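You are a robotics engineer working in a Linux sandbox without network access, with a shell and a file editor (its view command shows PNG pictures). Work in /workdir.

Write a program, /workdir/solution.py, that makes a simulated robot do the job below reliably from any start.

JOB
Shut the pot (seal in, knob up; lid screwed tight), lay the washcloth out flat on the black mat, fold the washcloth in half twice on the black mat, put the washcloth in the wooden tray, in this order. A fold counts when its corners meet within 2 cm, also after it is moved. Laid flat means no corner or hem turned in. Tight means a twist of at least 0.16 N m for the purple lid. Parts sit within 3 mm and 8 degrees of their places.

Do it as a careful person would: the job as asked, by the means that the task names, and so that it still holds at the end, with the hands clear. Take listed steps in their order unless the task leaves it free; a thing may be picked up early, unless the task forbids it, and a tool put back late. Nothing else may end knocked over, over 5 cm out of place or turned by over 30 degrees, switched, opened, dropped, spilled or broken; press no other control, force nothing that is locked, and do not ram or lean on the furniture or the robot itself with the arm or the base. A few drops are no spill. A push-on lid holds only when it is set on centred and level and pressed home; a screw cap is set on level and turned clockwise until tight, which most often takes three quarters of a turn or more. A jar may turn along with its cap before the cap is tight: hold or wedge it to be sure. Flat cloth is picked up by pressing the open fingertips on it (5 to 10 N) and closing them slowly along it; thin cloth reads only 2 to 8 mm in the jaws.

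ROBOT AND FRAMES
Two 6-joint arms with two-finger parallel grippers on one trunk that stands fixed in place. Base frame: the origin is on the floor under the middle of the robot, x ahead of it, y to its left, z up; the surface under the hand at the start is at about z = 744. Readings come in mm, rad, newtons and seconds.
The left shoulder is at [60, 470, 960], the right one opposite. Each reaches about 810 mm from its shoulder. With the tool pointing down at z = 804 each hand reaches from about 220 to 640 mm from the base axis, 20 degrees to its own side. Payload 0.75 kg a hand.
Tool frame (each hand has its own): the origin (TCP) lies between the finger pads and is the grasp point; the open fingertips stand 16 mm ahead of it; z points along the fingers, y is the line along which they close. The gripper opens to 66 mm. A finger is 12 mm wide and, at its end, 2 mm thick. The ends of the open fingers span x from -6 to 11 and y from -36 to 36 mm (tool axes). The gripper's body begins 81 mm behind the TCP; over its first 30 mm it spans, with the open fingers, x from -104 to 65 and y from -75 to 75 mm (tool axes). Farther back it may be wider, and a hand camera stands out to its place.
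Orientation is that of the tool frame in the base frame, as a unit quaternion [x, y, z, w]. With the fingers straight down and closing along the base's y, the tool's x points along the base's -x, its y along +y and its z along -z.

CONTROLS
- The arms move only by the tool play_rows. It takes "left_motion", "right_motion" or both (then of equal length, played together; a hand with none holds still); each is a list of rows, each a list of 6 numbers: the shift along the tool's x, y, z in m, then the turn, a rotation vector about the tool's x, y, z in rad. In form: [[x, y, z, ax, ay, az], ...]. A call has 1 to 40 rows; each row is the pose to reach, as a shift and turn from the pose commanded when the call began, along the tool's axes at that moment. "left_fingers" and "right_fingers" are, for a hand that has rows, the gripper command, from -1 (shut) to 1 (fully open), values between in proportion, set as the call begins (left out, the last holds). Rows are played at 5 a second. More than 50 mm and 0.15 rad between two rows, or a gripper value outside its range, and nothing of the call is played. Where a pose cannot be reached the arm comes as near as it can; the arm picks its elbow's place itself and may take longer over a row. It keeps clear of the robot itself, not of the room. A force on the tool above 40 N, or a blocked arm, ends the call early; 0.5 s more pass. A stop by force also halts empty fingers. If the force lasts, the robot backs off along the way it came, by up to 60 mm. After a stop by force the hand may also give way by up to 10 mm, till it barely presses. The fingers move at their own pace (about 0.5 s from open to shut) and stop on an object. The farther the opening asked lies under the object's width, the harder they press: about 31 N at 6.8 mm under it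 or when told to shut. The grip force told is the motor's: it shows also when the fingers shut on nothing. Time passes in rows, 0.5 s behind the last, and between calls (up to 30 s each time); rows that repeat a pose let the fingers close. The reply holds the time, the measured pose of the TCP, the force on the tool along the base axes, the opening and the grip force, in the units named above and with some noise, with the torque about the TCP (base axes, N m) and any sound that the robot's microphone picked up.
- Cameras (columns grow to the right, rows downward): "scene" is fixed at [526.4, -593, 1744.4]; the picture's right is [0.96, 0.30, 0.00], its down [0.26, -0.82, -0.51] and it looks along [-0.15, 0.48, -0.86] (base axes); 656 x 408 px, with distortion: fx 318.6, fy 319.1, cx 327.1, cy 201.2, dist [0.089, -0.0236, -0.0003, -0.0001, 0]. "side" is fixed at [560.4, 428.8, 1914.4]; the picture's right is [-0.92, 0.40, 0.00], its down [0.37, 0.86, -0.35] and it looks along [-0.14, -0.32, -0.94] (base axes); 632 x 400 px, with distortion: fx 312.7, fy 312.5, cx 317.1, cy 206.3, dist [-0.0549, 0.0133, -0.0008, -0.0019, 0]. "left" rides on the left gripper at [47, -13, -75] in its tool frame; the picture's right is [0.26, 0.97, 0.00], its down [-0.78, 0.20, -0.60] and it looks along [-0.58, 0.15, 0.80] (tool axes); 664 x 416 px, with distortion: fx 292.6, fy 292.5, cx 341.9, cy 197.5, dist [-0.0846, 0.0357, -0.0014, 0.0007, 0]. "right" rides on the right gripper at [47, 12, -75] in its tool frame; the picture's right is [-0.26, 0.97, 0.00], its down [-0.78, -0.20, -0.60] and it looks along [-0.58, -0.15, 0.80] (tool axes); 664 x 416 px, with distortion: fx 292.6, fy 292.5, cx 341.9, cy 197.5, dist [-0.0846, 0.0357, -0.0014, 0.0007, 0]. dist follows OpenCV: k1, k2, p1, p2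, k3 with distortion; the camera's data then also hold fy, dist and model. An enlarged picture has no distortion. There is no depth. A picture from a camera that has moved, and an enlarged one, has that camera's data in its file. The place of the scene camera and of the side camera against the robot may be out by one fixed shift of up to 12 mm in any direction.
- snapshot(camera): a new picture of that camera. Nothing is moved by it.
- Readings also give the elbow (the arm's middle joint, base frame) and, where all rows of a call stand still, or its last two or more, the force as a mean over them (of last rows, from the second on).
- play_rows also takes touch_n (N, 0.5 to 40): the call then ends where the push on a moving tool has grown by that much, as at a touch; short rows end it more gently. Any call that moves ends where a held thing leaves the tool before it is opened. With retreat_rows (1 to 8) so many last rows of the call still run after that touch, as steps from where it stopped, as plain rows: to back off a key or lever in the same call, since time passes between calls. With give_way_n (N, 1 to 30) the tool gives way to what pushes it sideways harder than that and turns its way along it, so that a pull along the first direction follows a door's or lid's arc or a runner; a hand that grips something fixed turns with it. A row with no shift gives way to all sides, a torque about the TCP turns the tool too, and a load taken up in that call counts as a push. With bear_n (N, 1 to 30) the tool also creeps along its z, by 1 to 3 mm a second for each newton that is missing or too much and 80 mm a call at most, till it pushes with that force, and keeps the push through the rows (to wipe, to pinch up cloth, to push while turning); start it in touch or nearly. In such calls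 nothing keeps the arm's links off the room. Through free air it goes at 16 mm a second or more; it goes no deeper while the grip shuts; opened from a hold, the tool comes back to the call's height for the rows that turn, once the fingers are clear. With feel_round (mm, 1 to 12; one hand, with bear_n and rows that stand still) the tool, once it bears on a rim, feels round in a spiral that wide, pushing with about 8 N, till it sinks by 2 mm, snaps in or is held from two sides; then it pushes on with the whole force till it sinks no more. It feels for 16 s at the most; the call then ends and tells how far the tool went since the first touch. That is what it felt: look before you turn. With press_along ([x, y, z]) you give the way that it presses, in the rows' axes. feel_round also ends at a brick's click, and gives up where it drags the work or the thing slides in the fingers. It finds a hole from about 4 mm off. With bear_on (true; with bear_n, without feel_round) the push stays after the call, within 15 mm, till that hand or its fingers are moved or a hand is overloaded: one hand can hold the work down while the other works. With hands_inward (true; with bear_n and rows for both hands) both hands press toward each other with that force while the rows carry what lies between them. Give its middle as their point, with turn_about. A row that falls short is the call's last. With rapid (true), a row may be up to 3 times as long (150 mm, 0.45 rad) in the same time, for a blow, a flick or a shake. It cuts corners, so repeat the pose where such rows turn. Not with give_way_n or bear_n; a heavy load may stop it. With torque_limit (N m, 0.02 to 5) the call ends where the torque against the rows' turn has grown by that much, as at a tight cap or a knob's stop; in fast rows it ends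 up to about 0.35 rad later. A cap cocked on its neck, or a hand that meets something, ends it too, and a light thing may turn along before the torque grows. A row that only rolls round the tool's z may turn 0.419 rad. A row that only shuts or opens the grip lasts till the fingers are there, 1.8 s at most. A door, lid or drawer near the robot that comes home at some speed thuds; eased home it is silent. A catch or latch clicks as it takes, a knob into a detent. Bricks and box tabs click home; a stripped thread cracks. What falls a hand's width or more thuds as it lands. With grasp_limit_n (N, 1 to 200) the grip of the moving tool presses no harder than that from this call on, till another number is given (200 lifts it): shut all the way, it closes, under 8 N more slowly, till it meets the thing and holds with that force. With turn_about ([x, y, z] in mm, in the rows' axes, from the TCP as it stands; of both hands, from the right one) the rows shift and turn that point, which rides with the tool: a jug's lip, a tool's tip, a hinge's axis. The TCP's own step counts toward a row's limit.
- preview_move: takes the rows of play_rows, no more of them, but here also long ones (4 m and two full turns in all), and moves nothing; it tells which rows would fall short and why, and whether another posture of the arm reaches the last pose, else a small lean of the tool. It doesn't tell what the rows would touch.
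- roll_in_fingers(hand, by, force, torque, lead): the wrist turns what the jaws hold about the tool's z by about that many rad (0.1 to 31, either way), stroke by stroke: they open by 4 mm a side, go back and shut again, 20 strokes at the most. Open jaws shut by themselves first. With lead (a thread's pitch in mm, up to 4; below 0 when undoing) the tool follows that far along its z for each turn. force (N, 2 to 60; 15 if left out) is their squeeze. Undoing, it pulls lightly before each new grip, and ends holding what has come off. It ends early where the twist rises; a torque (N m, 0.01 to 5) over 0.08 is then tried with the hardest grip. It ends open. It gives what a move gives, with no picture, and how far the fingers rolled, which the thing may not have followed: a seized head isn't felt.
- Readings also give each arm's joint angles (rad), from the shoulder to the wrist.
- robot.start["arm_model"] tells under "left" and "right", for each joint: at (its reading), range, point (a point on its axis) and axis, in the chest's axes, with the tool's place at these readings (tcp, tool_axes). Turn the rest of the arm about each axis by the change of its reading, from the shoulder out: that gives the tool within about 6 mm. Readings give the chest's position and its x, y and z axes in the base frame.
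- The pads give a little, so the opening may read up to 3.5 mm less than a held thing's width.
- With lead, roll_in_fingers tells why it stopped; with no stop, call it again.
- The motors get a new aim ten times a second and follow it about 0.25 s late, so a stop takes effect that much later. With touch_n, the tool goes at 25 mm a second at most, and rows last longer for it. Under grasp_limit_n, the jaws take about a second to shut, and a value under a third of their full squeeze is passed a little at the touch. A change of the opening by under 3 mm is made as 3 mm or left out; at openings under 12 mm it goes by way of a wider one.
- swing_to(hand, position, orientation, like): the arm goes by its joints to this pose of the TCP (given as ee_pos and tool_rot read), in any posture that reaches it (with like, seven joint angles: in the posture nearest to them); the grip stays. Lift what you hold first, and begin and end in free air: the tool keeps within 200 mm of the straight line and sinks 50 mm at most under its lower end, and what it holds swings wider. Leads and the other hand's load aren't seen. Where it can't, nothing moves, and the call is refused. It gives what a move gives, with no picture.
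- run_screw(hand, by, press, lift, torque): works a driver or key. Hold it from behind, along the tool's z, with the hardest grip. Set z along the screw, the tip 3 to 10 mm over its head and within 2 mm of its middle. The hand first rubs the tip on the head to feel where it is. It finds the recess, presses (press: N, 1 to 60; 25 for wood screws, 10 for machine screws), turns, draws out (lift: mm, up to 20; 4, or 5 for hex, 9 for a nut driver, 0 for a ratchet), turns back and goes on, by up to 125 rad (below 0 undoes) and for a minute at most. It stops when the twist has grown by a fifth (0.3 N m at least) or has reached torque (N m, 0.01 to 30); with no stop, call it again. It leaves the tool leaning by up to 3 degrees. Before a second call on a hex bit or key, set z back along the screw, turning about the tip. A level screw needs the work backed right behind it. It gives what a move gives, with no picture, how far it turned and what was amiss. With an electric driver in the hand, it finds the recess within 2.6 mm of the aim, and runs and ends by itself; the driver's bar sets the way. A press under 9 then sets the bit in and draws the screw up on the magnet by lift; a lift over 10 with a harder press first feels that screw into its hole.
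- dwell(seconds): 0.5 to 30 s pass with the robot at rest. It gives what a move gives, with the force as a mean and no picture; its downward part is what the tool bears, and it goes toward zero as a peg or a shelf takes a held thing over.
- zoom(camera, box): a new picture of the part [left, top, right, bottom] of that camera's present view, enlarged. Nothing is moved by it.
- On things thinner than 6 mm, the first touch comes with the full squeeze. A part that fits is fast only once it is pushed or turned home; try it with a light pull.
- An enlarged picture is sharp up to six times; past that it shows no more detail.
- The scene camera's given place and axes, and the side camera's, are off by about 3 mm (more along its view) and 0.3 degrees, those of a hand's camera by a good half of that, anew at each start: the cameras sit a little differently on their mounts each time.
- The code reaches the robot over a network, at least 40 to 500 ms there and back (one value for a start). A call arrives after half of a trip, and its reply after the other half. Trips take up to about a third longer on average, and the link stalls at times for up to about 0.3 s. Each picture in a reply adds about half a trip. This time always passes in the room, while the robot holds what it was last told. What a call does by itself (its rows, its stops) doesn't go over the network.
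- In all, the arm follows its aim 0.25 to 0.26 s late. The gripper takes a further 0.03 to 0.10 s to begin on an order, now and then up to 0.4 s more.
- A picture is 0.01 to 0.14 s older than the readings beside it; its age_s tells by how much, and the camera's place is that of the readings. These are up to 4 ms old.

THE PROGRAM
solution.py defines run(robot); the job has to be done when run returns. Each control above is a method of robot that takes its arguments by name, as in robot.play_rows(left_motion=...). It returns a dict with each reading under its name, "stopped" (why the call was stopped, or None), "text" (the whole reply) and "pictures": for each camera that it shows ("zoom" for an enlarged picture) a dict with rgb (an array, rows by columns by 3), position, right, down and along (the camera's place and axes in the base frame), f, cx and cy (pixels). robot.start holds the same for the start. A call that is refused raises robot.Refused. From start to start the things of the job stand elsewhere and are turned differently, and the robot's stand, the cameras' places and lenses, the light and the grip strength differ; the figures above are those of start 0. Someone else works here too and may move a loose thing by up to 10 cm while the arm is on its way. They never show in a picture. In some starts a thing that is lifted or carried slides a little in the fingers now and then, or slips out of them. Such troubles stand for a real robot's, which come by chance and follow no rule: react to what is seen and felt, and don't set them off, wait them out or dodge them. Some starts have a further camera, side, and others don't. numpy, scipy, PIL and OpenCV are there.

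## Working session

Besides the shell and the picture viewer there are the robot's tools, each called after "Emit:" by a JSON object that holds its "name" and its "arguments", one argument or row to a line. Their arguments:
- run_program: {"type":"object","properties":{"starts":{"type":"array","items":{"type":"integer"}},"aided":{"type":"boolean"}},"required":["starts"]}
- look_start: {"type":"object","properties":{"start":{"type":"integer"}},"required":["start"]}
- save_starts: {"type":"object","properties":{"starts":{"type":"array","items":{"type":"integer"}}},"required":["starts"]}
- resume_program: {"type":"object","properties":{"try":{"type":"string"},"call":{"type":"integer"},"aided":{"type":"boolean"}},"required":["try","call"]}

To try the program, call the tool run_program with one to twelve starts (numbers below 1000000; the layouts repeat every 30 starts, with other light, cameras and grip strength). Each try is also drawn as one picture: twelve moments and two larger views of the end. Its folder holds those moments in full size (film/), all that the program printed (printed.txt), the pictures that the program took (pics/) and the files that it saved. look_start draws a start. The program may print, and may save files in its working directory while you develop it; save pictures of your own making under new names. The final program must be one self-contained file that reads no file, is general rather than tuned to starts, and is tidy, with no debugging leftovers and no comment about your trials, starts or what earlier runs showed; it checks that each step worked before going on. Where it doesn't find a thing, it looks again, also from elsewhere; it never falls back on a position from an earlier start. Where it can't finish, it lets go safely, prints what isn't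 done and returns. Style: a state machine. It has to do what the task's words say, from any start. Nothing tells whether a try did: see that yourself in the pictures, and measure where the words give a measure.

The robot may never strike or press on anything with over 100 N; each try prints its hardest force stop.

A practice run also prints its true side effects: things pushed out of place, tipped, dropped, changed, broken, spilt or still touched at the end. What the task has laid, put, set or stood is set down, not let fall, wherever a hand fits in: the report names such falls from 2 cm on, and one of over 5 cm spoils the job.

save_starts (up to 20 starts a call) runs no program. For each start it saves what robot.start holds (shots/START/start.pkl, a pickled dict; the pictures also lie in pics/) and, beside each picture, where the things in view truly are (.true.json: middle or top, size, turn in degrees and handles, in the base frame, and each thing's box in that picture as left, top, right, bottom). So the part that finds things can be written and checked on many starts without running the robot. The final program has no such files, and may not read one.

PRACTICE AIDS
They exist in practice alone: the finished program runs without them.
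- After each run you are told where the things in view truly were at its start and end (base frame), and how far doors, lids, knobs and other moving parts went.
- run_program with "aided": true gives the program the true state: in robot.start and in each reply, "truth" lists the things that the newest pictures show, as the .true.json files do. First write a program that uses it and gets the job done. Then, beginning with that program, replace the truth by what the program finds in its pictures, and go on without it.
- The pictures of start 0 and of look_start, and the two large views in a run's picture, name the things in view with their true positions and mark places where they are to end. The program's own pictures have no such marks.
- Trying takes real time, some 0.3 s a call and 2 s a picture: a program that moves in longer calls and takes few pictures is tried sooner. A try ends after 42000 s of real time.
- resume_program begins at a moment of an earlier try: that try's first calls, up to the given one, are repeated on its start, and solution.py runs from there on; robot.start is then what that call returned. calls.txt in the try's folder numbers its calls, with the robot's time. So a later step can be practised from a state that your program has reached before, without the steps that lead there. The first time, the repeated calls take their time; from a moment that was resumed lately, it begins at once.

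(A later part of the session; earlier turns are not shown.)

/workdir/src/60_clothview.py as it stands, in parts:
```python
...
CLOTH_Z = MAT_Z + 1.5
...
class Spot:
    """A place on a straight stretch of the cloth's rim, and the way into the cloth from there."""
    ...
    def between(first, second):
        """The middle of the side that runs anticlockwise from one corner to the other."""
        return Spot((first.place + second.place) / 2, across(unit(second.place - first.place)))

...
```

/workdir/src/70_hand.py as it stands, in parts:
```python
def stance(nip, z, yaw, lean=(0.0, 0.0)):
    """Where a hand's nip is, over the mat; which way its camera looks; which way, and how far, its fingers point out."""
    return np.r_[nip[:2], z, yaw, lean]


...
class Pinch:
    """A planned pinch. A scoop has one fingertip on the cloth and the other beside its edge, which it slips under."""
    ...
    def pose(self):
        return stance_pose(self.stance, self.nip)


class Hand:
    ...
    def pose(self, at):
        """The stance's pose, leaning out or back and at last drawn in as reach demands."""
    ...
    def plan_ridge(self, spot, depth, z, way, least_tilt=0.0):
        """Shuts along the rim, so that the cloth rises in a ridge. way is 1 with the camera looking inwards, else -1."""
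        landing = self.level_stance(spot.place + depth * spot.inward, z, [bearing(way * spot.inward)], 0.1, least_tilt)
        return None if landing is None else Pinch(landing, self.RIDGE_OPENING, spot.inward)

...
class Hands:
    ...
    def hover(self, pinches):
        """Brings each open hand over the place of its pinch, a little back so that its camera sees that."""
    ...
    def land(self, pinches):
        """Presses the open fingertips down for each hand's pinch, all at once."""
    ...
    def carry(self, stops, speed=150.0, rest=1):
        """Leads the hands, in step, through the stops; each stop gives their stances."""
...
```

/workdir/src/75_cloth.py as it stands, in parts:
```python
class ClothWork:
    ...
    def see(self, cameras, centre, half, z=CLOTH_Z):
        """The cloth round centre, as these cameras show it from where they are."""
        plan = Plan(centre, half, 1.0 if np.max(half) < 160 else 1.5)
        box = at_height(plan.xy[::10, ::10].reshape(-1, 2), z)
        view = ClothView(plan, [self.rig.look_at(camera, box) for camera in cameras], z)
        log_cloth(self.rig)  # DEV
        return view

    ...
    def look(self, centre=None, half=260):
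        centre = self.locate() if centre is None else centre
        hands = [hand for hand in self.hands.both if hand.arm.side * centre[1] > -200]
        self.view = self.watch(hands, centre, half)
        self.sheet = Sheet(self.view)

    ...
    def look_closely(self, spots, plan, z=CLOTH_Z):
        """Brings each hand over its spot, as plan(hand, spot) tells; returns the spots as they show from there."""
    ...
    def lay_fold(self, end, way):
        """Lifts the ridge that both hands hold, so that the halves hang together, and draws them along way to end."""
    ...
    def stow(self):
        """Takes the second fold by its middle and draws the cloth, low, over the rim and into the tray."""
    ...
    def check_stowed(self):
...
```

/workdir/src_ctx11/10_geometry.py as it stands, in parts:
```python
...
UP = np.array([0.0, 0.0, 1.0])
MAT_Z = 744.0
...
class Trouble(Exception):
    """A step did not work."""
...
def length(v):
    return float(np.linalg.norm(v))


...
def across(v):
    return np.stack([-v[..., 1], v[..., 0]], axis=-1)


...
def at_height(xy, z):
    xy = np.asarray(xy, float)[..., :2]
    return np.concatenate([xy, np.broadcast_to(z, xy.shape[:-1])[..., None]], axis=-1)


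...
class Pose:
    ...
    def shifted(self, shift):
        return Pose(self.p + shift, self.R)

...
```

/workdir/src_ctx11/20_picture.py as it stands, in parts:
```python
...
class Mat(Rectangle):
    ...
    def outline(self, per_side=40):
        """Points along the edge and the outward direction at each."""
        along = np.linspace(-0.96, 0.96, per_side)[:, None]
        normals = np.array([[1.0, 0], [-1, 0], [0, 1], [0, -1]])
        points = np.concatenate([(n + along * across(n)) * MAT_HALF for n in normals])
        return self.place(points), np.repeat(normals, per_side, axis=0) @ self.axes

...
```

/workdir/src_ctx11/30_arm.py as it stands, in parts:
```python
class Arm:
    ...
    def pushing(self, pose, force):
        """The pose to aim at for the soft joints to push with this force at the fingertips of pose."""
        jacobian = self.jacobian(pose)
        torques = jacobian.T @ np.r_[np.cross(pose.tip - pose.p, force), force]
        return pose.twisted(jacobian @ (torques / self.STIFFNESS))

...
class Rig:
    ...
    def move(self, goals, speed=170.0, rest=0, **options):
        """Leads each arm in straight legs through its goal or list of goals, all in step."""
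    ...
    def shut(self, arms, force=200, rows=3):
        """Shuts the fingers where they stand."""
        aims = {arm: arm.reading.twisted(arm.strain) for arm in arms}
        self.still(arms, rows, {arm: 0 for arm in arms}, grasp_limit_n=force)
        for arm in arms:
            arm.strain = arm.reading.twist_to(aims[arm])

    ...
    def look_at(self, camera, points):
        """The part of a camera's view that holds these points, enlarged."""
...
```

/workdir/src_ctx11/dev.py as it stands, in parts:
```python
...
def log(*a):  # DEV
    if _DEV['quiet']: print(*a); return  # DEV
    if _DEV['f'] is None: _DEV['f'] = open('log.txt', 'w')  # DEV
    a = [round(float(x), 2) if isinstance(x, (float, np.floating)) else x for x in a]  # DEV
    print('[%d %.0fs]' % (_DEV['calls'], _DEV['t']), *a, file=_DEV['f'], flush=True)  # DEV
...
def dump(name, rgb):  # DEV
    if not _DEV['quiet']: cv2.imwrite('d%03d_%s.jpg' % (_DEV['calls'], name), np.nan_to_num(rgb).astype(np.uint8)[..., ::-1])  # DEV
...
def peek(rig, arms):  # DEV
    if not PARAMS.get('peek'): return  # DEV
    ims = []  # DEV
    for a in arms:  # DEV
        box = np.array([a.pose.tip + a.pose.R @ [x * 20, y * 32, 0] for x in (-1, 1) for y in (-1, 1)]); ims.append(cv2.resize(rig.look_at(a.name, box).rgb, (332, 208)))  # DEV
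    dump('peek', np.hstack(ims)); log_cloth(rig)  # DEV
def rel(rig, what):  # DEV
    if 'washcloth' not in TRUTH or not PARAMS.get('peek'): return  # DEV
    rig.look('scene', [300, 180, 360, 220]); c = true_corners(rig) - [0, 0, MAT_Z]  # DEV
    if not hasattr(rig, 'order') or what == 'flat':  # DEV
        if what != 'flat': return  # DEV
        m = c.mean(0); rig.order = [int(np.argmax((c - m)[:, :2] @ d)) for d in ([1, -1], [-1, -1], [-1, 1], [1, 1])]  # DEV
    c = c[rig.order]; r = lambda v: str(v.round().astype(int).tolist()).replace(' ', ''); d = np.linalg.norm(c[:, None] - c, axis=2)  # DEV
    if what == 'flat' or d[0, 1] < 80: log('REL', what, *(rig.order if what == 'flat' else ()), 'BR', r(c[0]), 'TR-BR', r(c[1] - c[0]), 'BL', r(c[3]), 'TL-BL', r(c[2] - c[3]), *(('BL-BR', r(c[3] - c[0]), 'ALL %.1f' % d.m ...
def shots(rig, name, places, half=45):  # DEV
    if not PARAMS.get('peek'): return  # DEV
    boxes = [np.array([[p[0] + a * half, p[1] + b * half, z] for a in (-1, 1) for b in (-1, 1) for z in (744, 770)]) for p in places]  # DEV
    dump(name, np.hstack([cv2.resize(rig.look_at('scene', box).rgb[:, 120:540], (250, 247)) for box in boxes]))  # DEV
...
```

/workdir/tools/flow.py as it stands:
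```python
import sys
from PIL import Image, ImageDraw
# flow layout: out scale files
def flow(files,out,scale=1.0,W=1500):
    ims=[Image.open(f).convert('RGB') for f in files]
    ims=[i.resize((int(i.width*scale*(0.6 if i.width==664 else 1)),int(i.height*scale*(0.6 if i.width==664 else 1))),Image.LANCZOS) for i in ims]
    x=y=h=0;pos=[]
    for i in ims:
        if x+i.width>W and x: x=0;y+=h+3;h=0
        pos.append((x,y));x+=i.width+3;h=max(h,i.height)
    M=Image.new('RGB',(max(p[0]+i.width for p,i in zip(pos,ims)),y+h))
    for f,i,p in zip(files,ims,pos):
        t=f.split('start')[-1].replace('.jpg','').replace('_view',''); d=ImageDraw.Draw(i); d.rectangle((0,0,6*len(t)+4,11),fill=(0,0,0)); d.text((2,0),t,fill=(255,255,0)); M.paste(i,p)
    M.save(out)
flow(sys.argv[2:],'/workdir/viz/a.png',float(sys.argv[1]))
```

View /workdir/viz/a.png

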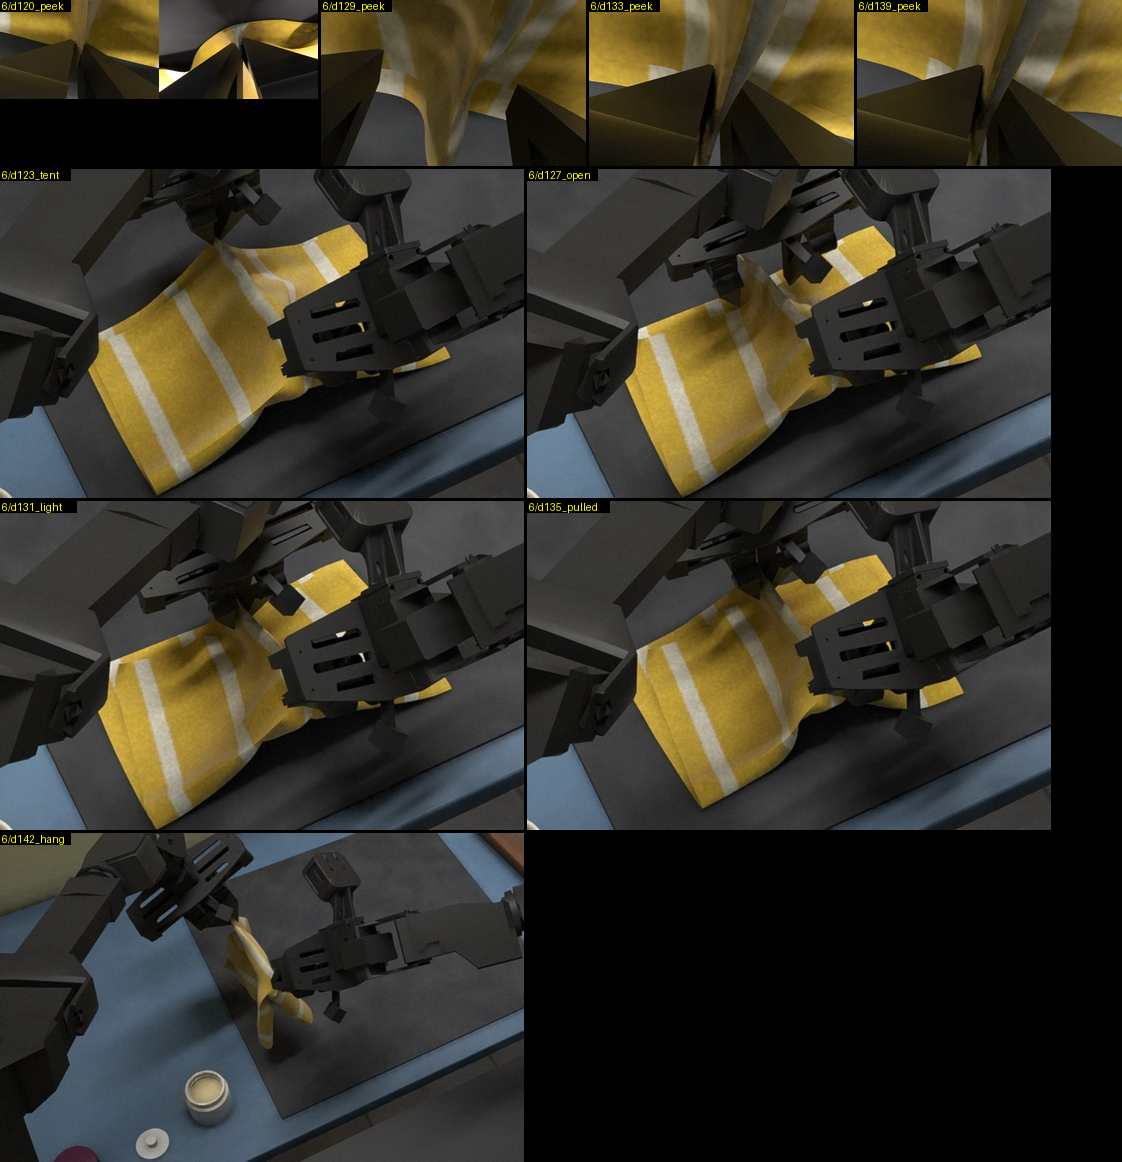

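```bash
cd /workdir; G='REL\|VAR\|shut' W=150 ./lg 081 082 083 084 085 086 09[0-6] | grep -v "REL start\|REL laid\|REL rim\|REL dragged\|REL shut\|REL around\|REL opened\|REL held\|REL brushed" | sed 's/^\[[0-9]* [0-9]*s\] //; s/moved.*//' | cut -c1-135 | head -120
```

```text
== runs/081_start12/
VAR 0 {'hv': [(100, 16, 44, 0), (0, 26, 44, 0)]}
shut 2.6 [466.8 147.7   3.2] [ 1.3 -0.8 19.1]
shut 4.1 [471.6  47.1   4. ] [ 2.4 -2.2 33.5]
== runs/082_start12/
VAR 0 {'f2': {}}
REL pushed BR [479,-91,6] TR-BR [-1,-7,2] BL [480,182,3] TL-BL [0,10,-2]
  shut left 3.6 
REL bottom BR [485,-83,7] TR-BR [0,-3,0] BL [487,173,3] TL-BL [3,3,-2]
REL creased BR [485,-85,8] TR-BR [1,-1,-2] BL [487,173,3] TL-BL [3,3,-2]
REL back BR [485,-89,8] TR-BR [1,2,-1] BL [487,173,3] TL-BL [3,3,-2]
  shut left 3.4
REL both BR [498,-70,6] TR-BR [-12,-16,1] BL [491,162,3] TL-BL [1,9,-2]
== runs/083_start12/
VAR 0 {'f2': {'w2': 48}}
REL pushed BR [479,-94,7] TR-BR [-1,-4,1] BL [481,186,3] TL-BL [-1,5,-2]
  shut left 3.1 
REL bottom BR [485,-87,8] TR-BR [0,0,-2] BL [488,173,3] TL-BL [2,1,-2]
REL creased BR [485,-90,8] TR-BR [0,3,-2] BL [488,173,3] TL-BL [2,1,-2]
REL back BR [485,-97,6] TR-BR [0,10,1] BL [486,177,1] TL-BL [4,-3,0]
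  shut left 6.2
REL both BR [493,-86,7] TR-BR [-4,2,-3] BL [487,178,1] TL-BL [4,-2,0]
== runs/084_start12/
VAR 0 {'f2': {'w2': 48, 'sdepth': 8}}
REL pushed BR [480,-93,6] TR-BR [-2,-5,1] BL [480,184,3] TL-BL [0,7,-2]
  shut left 1.9 
REL bottom BR [489,-83,6] TR-BR [-1,-2,-1] BL [488,174,3] TL-BL [2,3,-2]
REL creased BR [489,-83,5] TR-BR [-1,-2,-1] BL [488,174,3] TL-BL [2,2,-2]
REL back BR [490,-84,4] TR-BR [-2,-2,-1] BL [488,174,3] TL-BL [2,2,-2]
  shut left 1.9
REL both BR [498,-79,5] TR-BR [-9,-6,-1] BL [488,176,3] TL-BL [2,0,-2]
  shut right 2.6 
REL spine BR [493,-78,7] TR-BR [-7,-7,0] BL [482,175,3] TL-BL [4,4,-2]
== runs/085_start12/
VAR 0 {'f2': {'w2': 48, 'sdepth': 8, 'w3': 38, 'd3': 6, 'back': 22, 'stilt': 0.6}}
REL pushed BR [480,-95,7] TR-BR [-2,-4,0] BL [480,185,3] TL-BL [0,6,-2]
  shut left 2.9 
REL bottom BR [489,-83,5] TR-BR [-1,-2,0] BL [487,173,3] TL-BL [3,3,-2]
REL creased BR [489,-84,5] TR-BR [-1,-1,-1] BL [487,173,3] TL-BL [3,3,-2]
REL back BR [489,-97,6] TR-BR [0,9,-1] BL [487,174,2] TL-BL [3,2,-1]
  shut left 6.7
REL both BR [505,-77,6] TR-BR [-13,-2,-3] BL [499,167,1] TL-BL [-9,10,0]
== runs/086_start12/
VAR 1 {'f2': {'w2': 60, 'sdepth': 5, 'w3': 40, 'd3': 6, 'push': 26, 'back': 26, 'stilt': 0.6}}
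REL pushed BR [480,-93,6] TR-BR [-2,-5,2] BL [480,184,3] TL-BL [0,8,-2]
  shut left 7.7 
REL bottom BR [498,-65,7] TR-BR [-1,6,-1] BL [492,164,3] TL-BL [4,1,-2]
REL creased BR [498,-67,6] TR-BR [-1,8,0] BL [492,164,3] TL-BL [4,1,-2]
REL back BR [506,-75,5] TR-BR [-7,12,-1] BL [492,169,1] TL-BL [4,-4,0]
  shut left 3.6
REL both BR [529,-45,4] TR-BR [-32,-17,4] BL [504,158,1] TL-BL [-7,7,0]
== runs/090_start12/
VAR 0 {'f2': {'moves': [('closer', 15, 0), ('back', 0, 0), ('tilt', 0, 95), ('level', 0, 0)]}}
REL pushed BR [479,-96,7] TR-BR [-1,-3,0] BL [480,186,3] TL-BL [0,5,-2]
  shut left 2.6 
REL bottom BR [489,-84,6] TR-BR [-1,-2,-1] BL [485,177,3] TL-BL [3,2,-2]
== runs/091_start12/
VAR 0 {'f1': {'off': 5}, 'f2': {}}
REL flat 0 1 2 3 BR [643,-179,6] TR-BR [-293,12,-5] BL [653,112,1] TL-BL [-293,12,6]
  shut left 7.9 
  shut right 1.0 
== runs/092_start12/
VAR 0 {'f2': {'moves': [('closer', 15, 0), ('back', 0, 0), ('tilt', 0, 95), ('level', 0, 0)]}}
REL pushed BR [480,-96,7] TR-BR [-2,-3,0] BL [480,186,3] TL-BL [0,5,-2]
  shut left 8.4 
REL bottom BR [487,-88,6] TR-BR [-1,-1,-1] BL [483,180,3] TL-BL [2,3,-2]
  shut right 2.9 
REL spine BR [478,-83,8] TR-BR [3,2,1] BL [472,175,3] TL-BL [10,6,-2]
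REL hang BR [462,34,44] TR-BR [6,2,-3] BL [460,50,47] TL-BL [15,0,-9] BL-BR [-2,16,3] ALL 21.5 xy 20.6
REL closer BR [478,40,51] TR-BR [4,0,-2] BL [472,53,55] TL-BL [13,3,-9] BL-BR [-6,13,4] ALL 18.2 xy 17.5
REL back BR [477,35,50] TR-BR [4,3,-2] BL [466,49,53] TL-BL [16,0,-8] BL-BR [-11,14,3] ALL 19.3 xy 18.6
REL tilt BR [418,18,98] TR-BR [-13,25,-17] BL [420,56,105] TL-BL [1,1,-34] BL-BR [2,38,7] ALL 47.5 xy 39.1
REL level BR [461,38,50] TR-BR [7,2,-3] BL [462,49,55] TL-BL [15,1,-11] BL-BR [1,11,5] ALL 20.9 xy 20.0
== runs/093_start12/
VAR 1 {'f2': {'push': 18, 'd2': 3}}
REL pushed BR [480,-97,8] TR-BR [-2,-2,-1] BL [480,187,3] TL-BL [0,4,-2]
  shut left 2.2 
REL bottom BR [489,-84,8] TR-BR [-1,0,-2] BL [486,176,3] TL-BL [3,1,-2]
  shut right 3.8 
REL spine BR [479,-83,8] TR-BR [3,0,-1] BL [473,175,3] TL-BL [11,3,-2]
REL hang BR [470,28,47] TR-BR [4,3,-3] BL [465,47,47] TL-BL [15,1,-9] BL-BR [-5,19,0] ALL 24.1 xy 22.4
== runs/094_start12/
VAR 2 {'f2': {'push': 24, 'd2': 5}}
REL pushed BR [479,-94,7] TR-BR [-2,-4,1] BL [480,184,3] TL-BL [0,7,-2]
  shut left 2.9 
REL bottom BR [487,-85,8] TR-BR [0,0,-2] BL [488,173,3] TL-BL [3,2,-2]
  shut right 6.7 
REL spine BR [478,-84,8] TR-BR [3,1,-1] BL [477,170,3] TL-BL [10,5,-2]
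REL hang BR [471,33,46] TR-BR [6,4,-1] BL [470,54,47] TL-BL [20,1,-5] BL-BR [-1,21,1] ALL 29.3 xy 29.1
== runs/095_start12/
VAR 0 {'f2': {'push': 18, 'd2': 3, 'stilt': 0.6}}
REL pushed BR [480,-97,8] TR-BR [-2,-2,-1] BL [481,187,2] TL-BL [-1,4,-1]
  shut left 4.3 
  shut right 3.6 
REL spine BR [477,-85,8] TR-BR [-1,-1,-1] BL [471,172,3] TL-BL [8,8,-2]
REL hang BR [474,34,43] TR-BR [6,5,-2] BL [467,46,49] TL-BL [17,3,-11] BL-BR [-7,12,6] ALL 20.5 xy 18.0
== runs/096_start12/
VAR 1 {'f2': {'push': 14, 'd2': 2, 'stilt': 0.6, 'sdepth': 5}}
REL pushed BR [480,-98,7] TR-BR [-1,-2,-1] BL [481,188,2] TL-BL [-1,3,-1]
  shut left 1.2 
  shut right 7.7 
REL spine BR [482,-83,7] TR-BR [-1,-2,-1] BL [475,174,3] TL-BL [2,12,-2]
REL hang BR [469,38,39] TR-BR [7,1,0] BL [461,48,44] TL-BL [9,0,-13] BL-BR [-8,10,5] ALL 18.2 xy 17.5
```

```bash
cd /workdir
cat > exp/n2.py <<'E'
F = dict(back=22, fwd=22, at=80, ld=2.5, rd=1, mode='both', lift=95, roll=0.4, stow=0, rt=0.35, sd=12, sw=50)
def snap(rig, name, centre, half=110):
    box = np.array([[centre[0] + a * half, centre[1] + b * half * .6, z] for a in (-1, 1) for b in (-1, 1) for z in (744, 800)])
    dump(name, rig.look_at('scene', box).rgb); rel(rig, name)
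def slide(rig, hand, pinch, start, distance):
    arm, way = hand.arm, at_height(pinch.inward, 0.0); aim = distance; sign = np.sign(distance - (arm.pose.tip - start) @ way)
    for _ in range(3):
        if rig.move({arm: arm.pushing(pinch.pose.shifted(aim * way), 1.8 * sign * way - 3 * UP)}, speed=30, rest=2, touching=True): raise Trouble('stopped')
        short = distance - (arm.pose.tip - start) @ way
        log("  slid", arm.pose.tip - start, arm.force)
        if abs(short) < 4: break
        aim += short
def experiment(job):
    self = job.cloth; rig = job.rig; hands = self.hands
    sheet, left, right = self.sheet, self.left, self.right
    rel(rig, 'start')
    edge, spine = Spot.between(sheet.far_right, sheet.far_left), Spot.between(sheet.near_left, sheet.near_right)
    def plan(hand, spot):
        if hand is left:
            return hand.plan_ridge(spot, F['ld'], 1.5, -1, 0.15)
        return hand.plan_ridge(spot, F['rd'], 3, 1, length(plan(left, edge).stance[4:]) + F['rt'])
    spine = self.look_closely({right: spine}, plan, CLOTH_Z + 2)[right]
    press = Pinch(stance(edge.place + F['at'] * edge.inward, 3.5, 0.0, (0.25, 0.6)), 0.0, edge.inward, press=4.0)
    hands.hover({right: press}); hands.land({right: press}); start = right.arm.pose.tip
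    slide(rig, right, press, start, F['back'])
    edge = self.look_closely({left: edge}, plan, CLOTH_Z)[left]
    snap(rig, 'back', edge.place)
    pinch = plan(left, edge); hands.land({left: pinch})
    slide(rig, right, press, start, F['back'] - F['fwd'])
    here = Pose(right.arm.pose.p, press.pose.R); rig.move({right.arm: [here.shifted(5 * UP), here.shifted([-30, -30, 50])]}, speed=60)
    snap(rig, 'forward', edge.place)
    pinches = {left: pinch}
    if F['mode'] == 'both':
        pinches[right] = plan(right, spine); hands.hover({right: pinches[right]}); hands.land({right: pinches[right]})
    for hand, p in pinches.items(): hand.pinch, hand.nip = p, p.nip
    rig.shut([h.arm for h in pinches], 30)
    for hand, p in pinches.items(): hand.stance = np.r_[hand.place - MAT_Z * UP, p.stance[3:]]; log('shut', hand.arm.name, hand.arm.opening)
    peek(rig, [h.arm for h in pinches]); rel(rig, 'pinched')
    if F['mode'] != 'both':
        width = 146 - F['ld']
        hands.carry([{left: left.stance + [-(width - np.sqrt(width ** 2 - F['lift'] ** 2)), 0, F['lift'], 0, 0, -F['roll']]}], 80, rest=2)
        p = right.plan_ridge(spine, F['sd'], 1.25, 1, F['rt']); hands.hover({right: p})
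        view = self.see(['right'], spine.place + 20 * spine.inward, 80)
        near = view.outline[view.clear & (np.abs((view.outline - spine.place) @ across(spine.inward)) < 30)]; depth = (near - spine.place) @ spine.inward
        tip = near[depth < depth.min() + 2].mean(axis=0); log('tip', tip - spine.place)
        snap(rig, 'tent', spine.place + 70 * spine.inward)
        p = right.plan_ridge(Spot(spine.place + depth.min() * spine.inward, spine.inward), F['sd'], 1.25, 1, F['rt']); p.opening = F['sw']; hands.pinch({right: p}); rel(rig, 'spine')
        span = length(left.stance[:3] - right.stance[:3]); log('span', span); span = 146 - F['ld'] - F['sd'] - 4
        hands.carry([{left: np.r_[right.stance[:2] + span * spine.inward, F['lift'], left.stance[3:]], right: np.r_[right.stance[:2], F['lift'], right.stance[3:5], F['roll']]}], 80)
        for h in (left, right): h.stance = h.stance.copy()
        hands.raised = lambda hs, by: {h: np.r_[h.stance[:2], max(by, F['lift']), h.stance[3:]] for h in hs}
    else:
        hands.carry([{left: left.stance + [0, 0, 40, 0, 0, -F['roll']], right: right.stance + [0, 0, 40, 0, 0, F['roll']]}], 80)
        hands.raised = lambda hs, by: {h: np.r_[h.stance[:2], by, h.stance[3:]] for h in hs}
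    end = np.array([sheet.middle[0], -25.0])
    self.lay_fold(end, self.RIGHTWARDS)
    self.look(end - 60 * self.RIGHTWARDS, 150)
    rel(rig, "fold2"); shots(rig, "fold2", self.sheet.places)
    if F['stow']: self.stow(); self.check_stowed()
E
echo "['104', dict(), dict(mode='tip')]" > queue.txt; ./mk 'skip_pot=1,peek=1,queue=1' exp/n2.py
```

```text
(no output)
```

Emit:
{"name": "resume_program", "arguments": {
  "try": "099_start6",
  "call": 103,
  "aided": true
}}

```text
start 6: the program ran to its end; ended at 188 s after 14 calls; force stops 1, the hardest at 42 N; side effects: washcloth is still touched; picture: runs/104_start6/film.png
truly, at the start (base frame, mm): body butter pot middle [339.0, 287.0, 766.0], turned 37.0 degrees; white seal middle [325.0, 370.0, 746.0], turned 32.0 degrees; purple lid middle [331.0, 462.0, 750.0], turned 60.0 degrees; washcloth middle [572.0, 396.0, 761.0], its own corners [[605.0, 395.0, 743.0], [622.0, 312.0, 747.0], [533.0, 378.0, 741.0], [511.0, 536.0, 752.0]], 26% lying open; black mat top [490.0, 0.0, 744.0], turned -90.0 degrees; cloth tray top [465.0, -400.0, 746.0], turned -85.0 degrees
truly, at the end (base frame, mm): body butter pot middle [339.0, 287.0, 766.0], turned 37.0 degrees; white seal middle [325.0, 370.0, 746.0], turned 32.0 degrees; purple lid middle [331.0, 462.0, 750.0], turned 60.0 degrees; washcloth middle [399.0, 53.0, 747.0], its own corners [[470.0, -88.0, 747.0], [473.0, -93.0, 745.0], [466.0, 201.0, 745.0], [460.0, 183.0, 759.0]], 52% lying open; black mat top [490.0, 0.0, 744.0], turned -90.0 degrees; cloth tray top [465.0, -400.0, 746.0], turned -85.0 degrees; wooden tray middle [465.0, -400.0, 754.0], turned -85.0 degrees
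EXC
```

Emit:
{"name": "resume_program", "arguments": {
  "try": "099_start6",
  "call": 103,
  "aided": true
}}

```text
start 6: the program ran to its end; ended at 188 s after 14 calls; force stops 1, the hardest at 40 N; side effects: washcloth is still touched; picture: runs/105_start6/film.png
truly, at the start (base frame, mm): body butter pot middle [339.0, 287.0, 766.0], turned 37.0 degrees; white seal middle [325.0, 370.0, 746.0], turned 32.0 degrees; purple lid middle [331.0, 462.0, 750.0], turned 60.0 degrees; washcloth middle [572.0, 396.0, 761.0], its own corners [[605.0, 395.0, 743.0], [622.0, 312.0, 747.0], [533.0, 378.0, 741.0], [511.0, 536.0, 752.0]], 26% lying open; black mat top [490.0, 0.0, 744.0], turned -90.0 degrees; cloth tray top [465.0, -400.0, 746.0], turned -85.0 degrees
truly, at the end (base frame, mm): body butter pot middle [339.0, 287.0, 766.0], turned 37.0 degrees; white seal middle [325.0, 370.0, 746.0], turned 32.0 degrees; purple lid middle [331.0, 462.0, 750.0], turned 60.0 degrees; washcloth middle [398.0, 53.0, 747.0], its own corners [[469.0, -88.0, 747.0], [473.0, -93.0, 745.0], [466.0, 201.0, 745.0], [460.0, 182.0, 759.0]], 52% lying open; black mat top [490.0, 0.0, 744.0], turned -90.0 degrees; cloth tray top [465.0, -400.0, 746.0], turned -85.0 degrees; wooden tray middle [465.0, -400.0, 754.0], turned -85.0 degrees
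EXC
```

```bash
cd /workdir; W=170 X='cloth\|landed\|resumed' ./lg 104 105; python3 tools/flow.py 0.7 runs/104_start6/d*_{back,forward,peek,hang,fold2}.jpg runs/105_start6/d*_{peek,tent,hang,fold2}.jpg
```

```text
== runs/104_start6/
[103 166s] VAR 0 {}
[104 166s] REL start BR [480,-105,2] TR-BR [-3,3,-1] BL [472,187,15] TL-BL [-1,5,-14]
[106 170s]   close look right [335.8  44.5] [ 6.6 -0.1] err [-129.7 -142.4]
[110 178s]   slid [-16.7  -1.9   0.6] [6.  4.3 1.8]
[111 180s]   slid [-21.5  -1.6   0.6] [5.6 3.3 1.7]
[113 183s]   close look left [477.8  45.7] [0.9 0. ] err [  13.6 -129. ]
[115 183s] REL back BR [474,-97,3] TR-BR [3,-5,-2] BL [465,175,15] TL-BL [5,17,-14]
[117 188s]    stopped: stopped in row 7 (left hand): the force on the tool passed its limit at 42 N (the readings are from after the stop) (hand on the other arm); the co
[117 188s] Traceback (most recent call last):
  File "solution.py", line 244, in dev_run
    if 'experiment' in globals(): return experiment(job)  # DEV
                                         ~~~~~~~~~~^^^^^
  File "solution.py", line 2208, in experiment
    pinch = plan(left, edge); hands.land({left: pinch})
                              ~~~~~~~~~~^^^^^^^^^^^^^^^
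  File "solution.py", line 1596, in land
[117 188s] real seconds 38.91
== runs/105_start6/
[103 166s] VAR 1 {'mode': 'tip'}
[104 166s] REL start BR [480,-105,2] TR-BR [-3,3,-1] BL [472,187,15] TL-BL [-1,5,-14]
[106 170s]   close look right [335.8  44.5] [ 6.6 -0.1] err [-129.7 -142.4]
[110 179s]   slid [-15.6  -2.5   0.7] [6.1 4.5 1.6]
[111 180s]   slid [-23.   -2.    0.6] [5.4 3.3 1.5]
[113 184s]   close look left [477.8  45.7] [0.5 0. ] err [  14.1 -128.1]
[115 184s] REL back BR [473,-97,3] TR-BR [4,-5,-2] BL [464,174,15] TL-BL [6,18,-14]
[117 188s]    stopped: stopped in row 7 (left hand): the force on the tool passed its limit at 40 N (the readings are from after the stop) (hand on the other arm); the co
[117 188s] Traceback (most recent call last):
  File "solution.py", line 244, in dev_run
    if 'experiment' in globals(): return experiment(job)  # DEV
                                         ~~~~~~~~~~^^^^^
  File "solution.py", line 2208, in experiment
    pinch = plan(left, edge); hands.land({left: pinch})
                              ~~~~~~~~~~^^^^^^^^^^^^^^^
  File "solution.py", line 1596, in land
[117 188s] real seconds 35.48Traceback (most recent call last):
  File "/workdir/tools/flow.py", line 15, in <module>
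    flow(sys.argv[2:],'/workdir/viz/a.png',float(sys.argv[1]))
    ~~~~^^^^^^^^^^^^^^^^^^^^^^^^^^^^^^^^^^^^^^^^^^^^^^^^^^^^^^
  File "/workdir/tools/flow.py", line 5, in flow
    ims=[Image.open(f).convert('RGB') for f in files]
         ~~~~~~~~~~^^^
    fp = builtins.open(filename, "rb")
FileNotFoundError: [Errno 2] No such file or directory: 'runs/104_start6/d*_forward.jpg'
```

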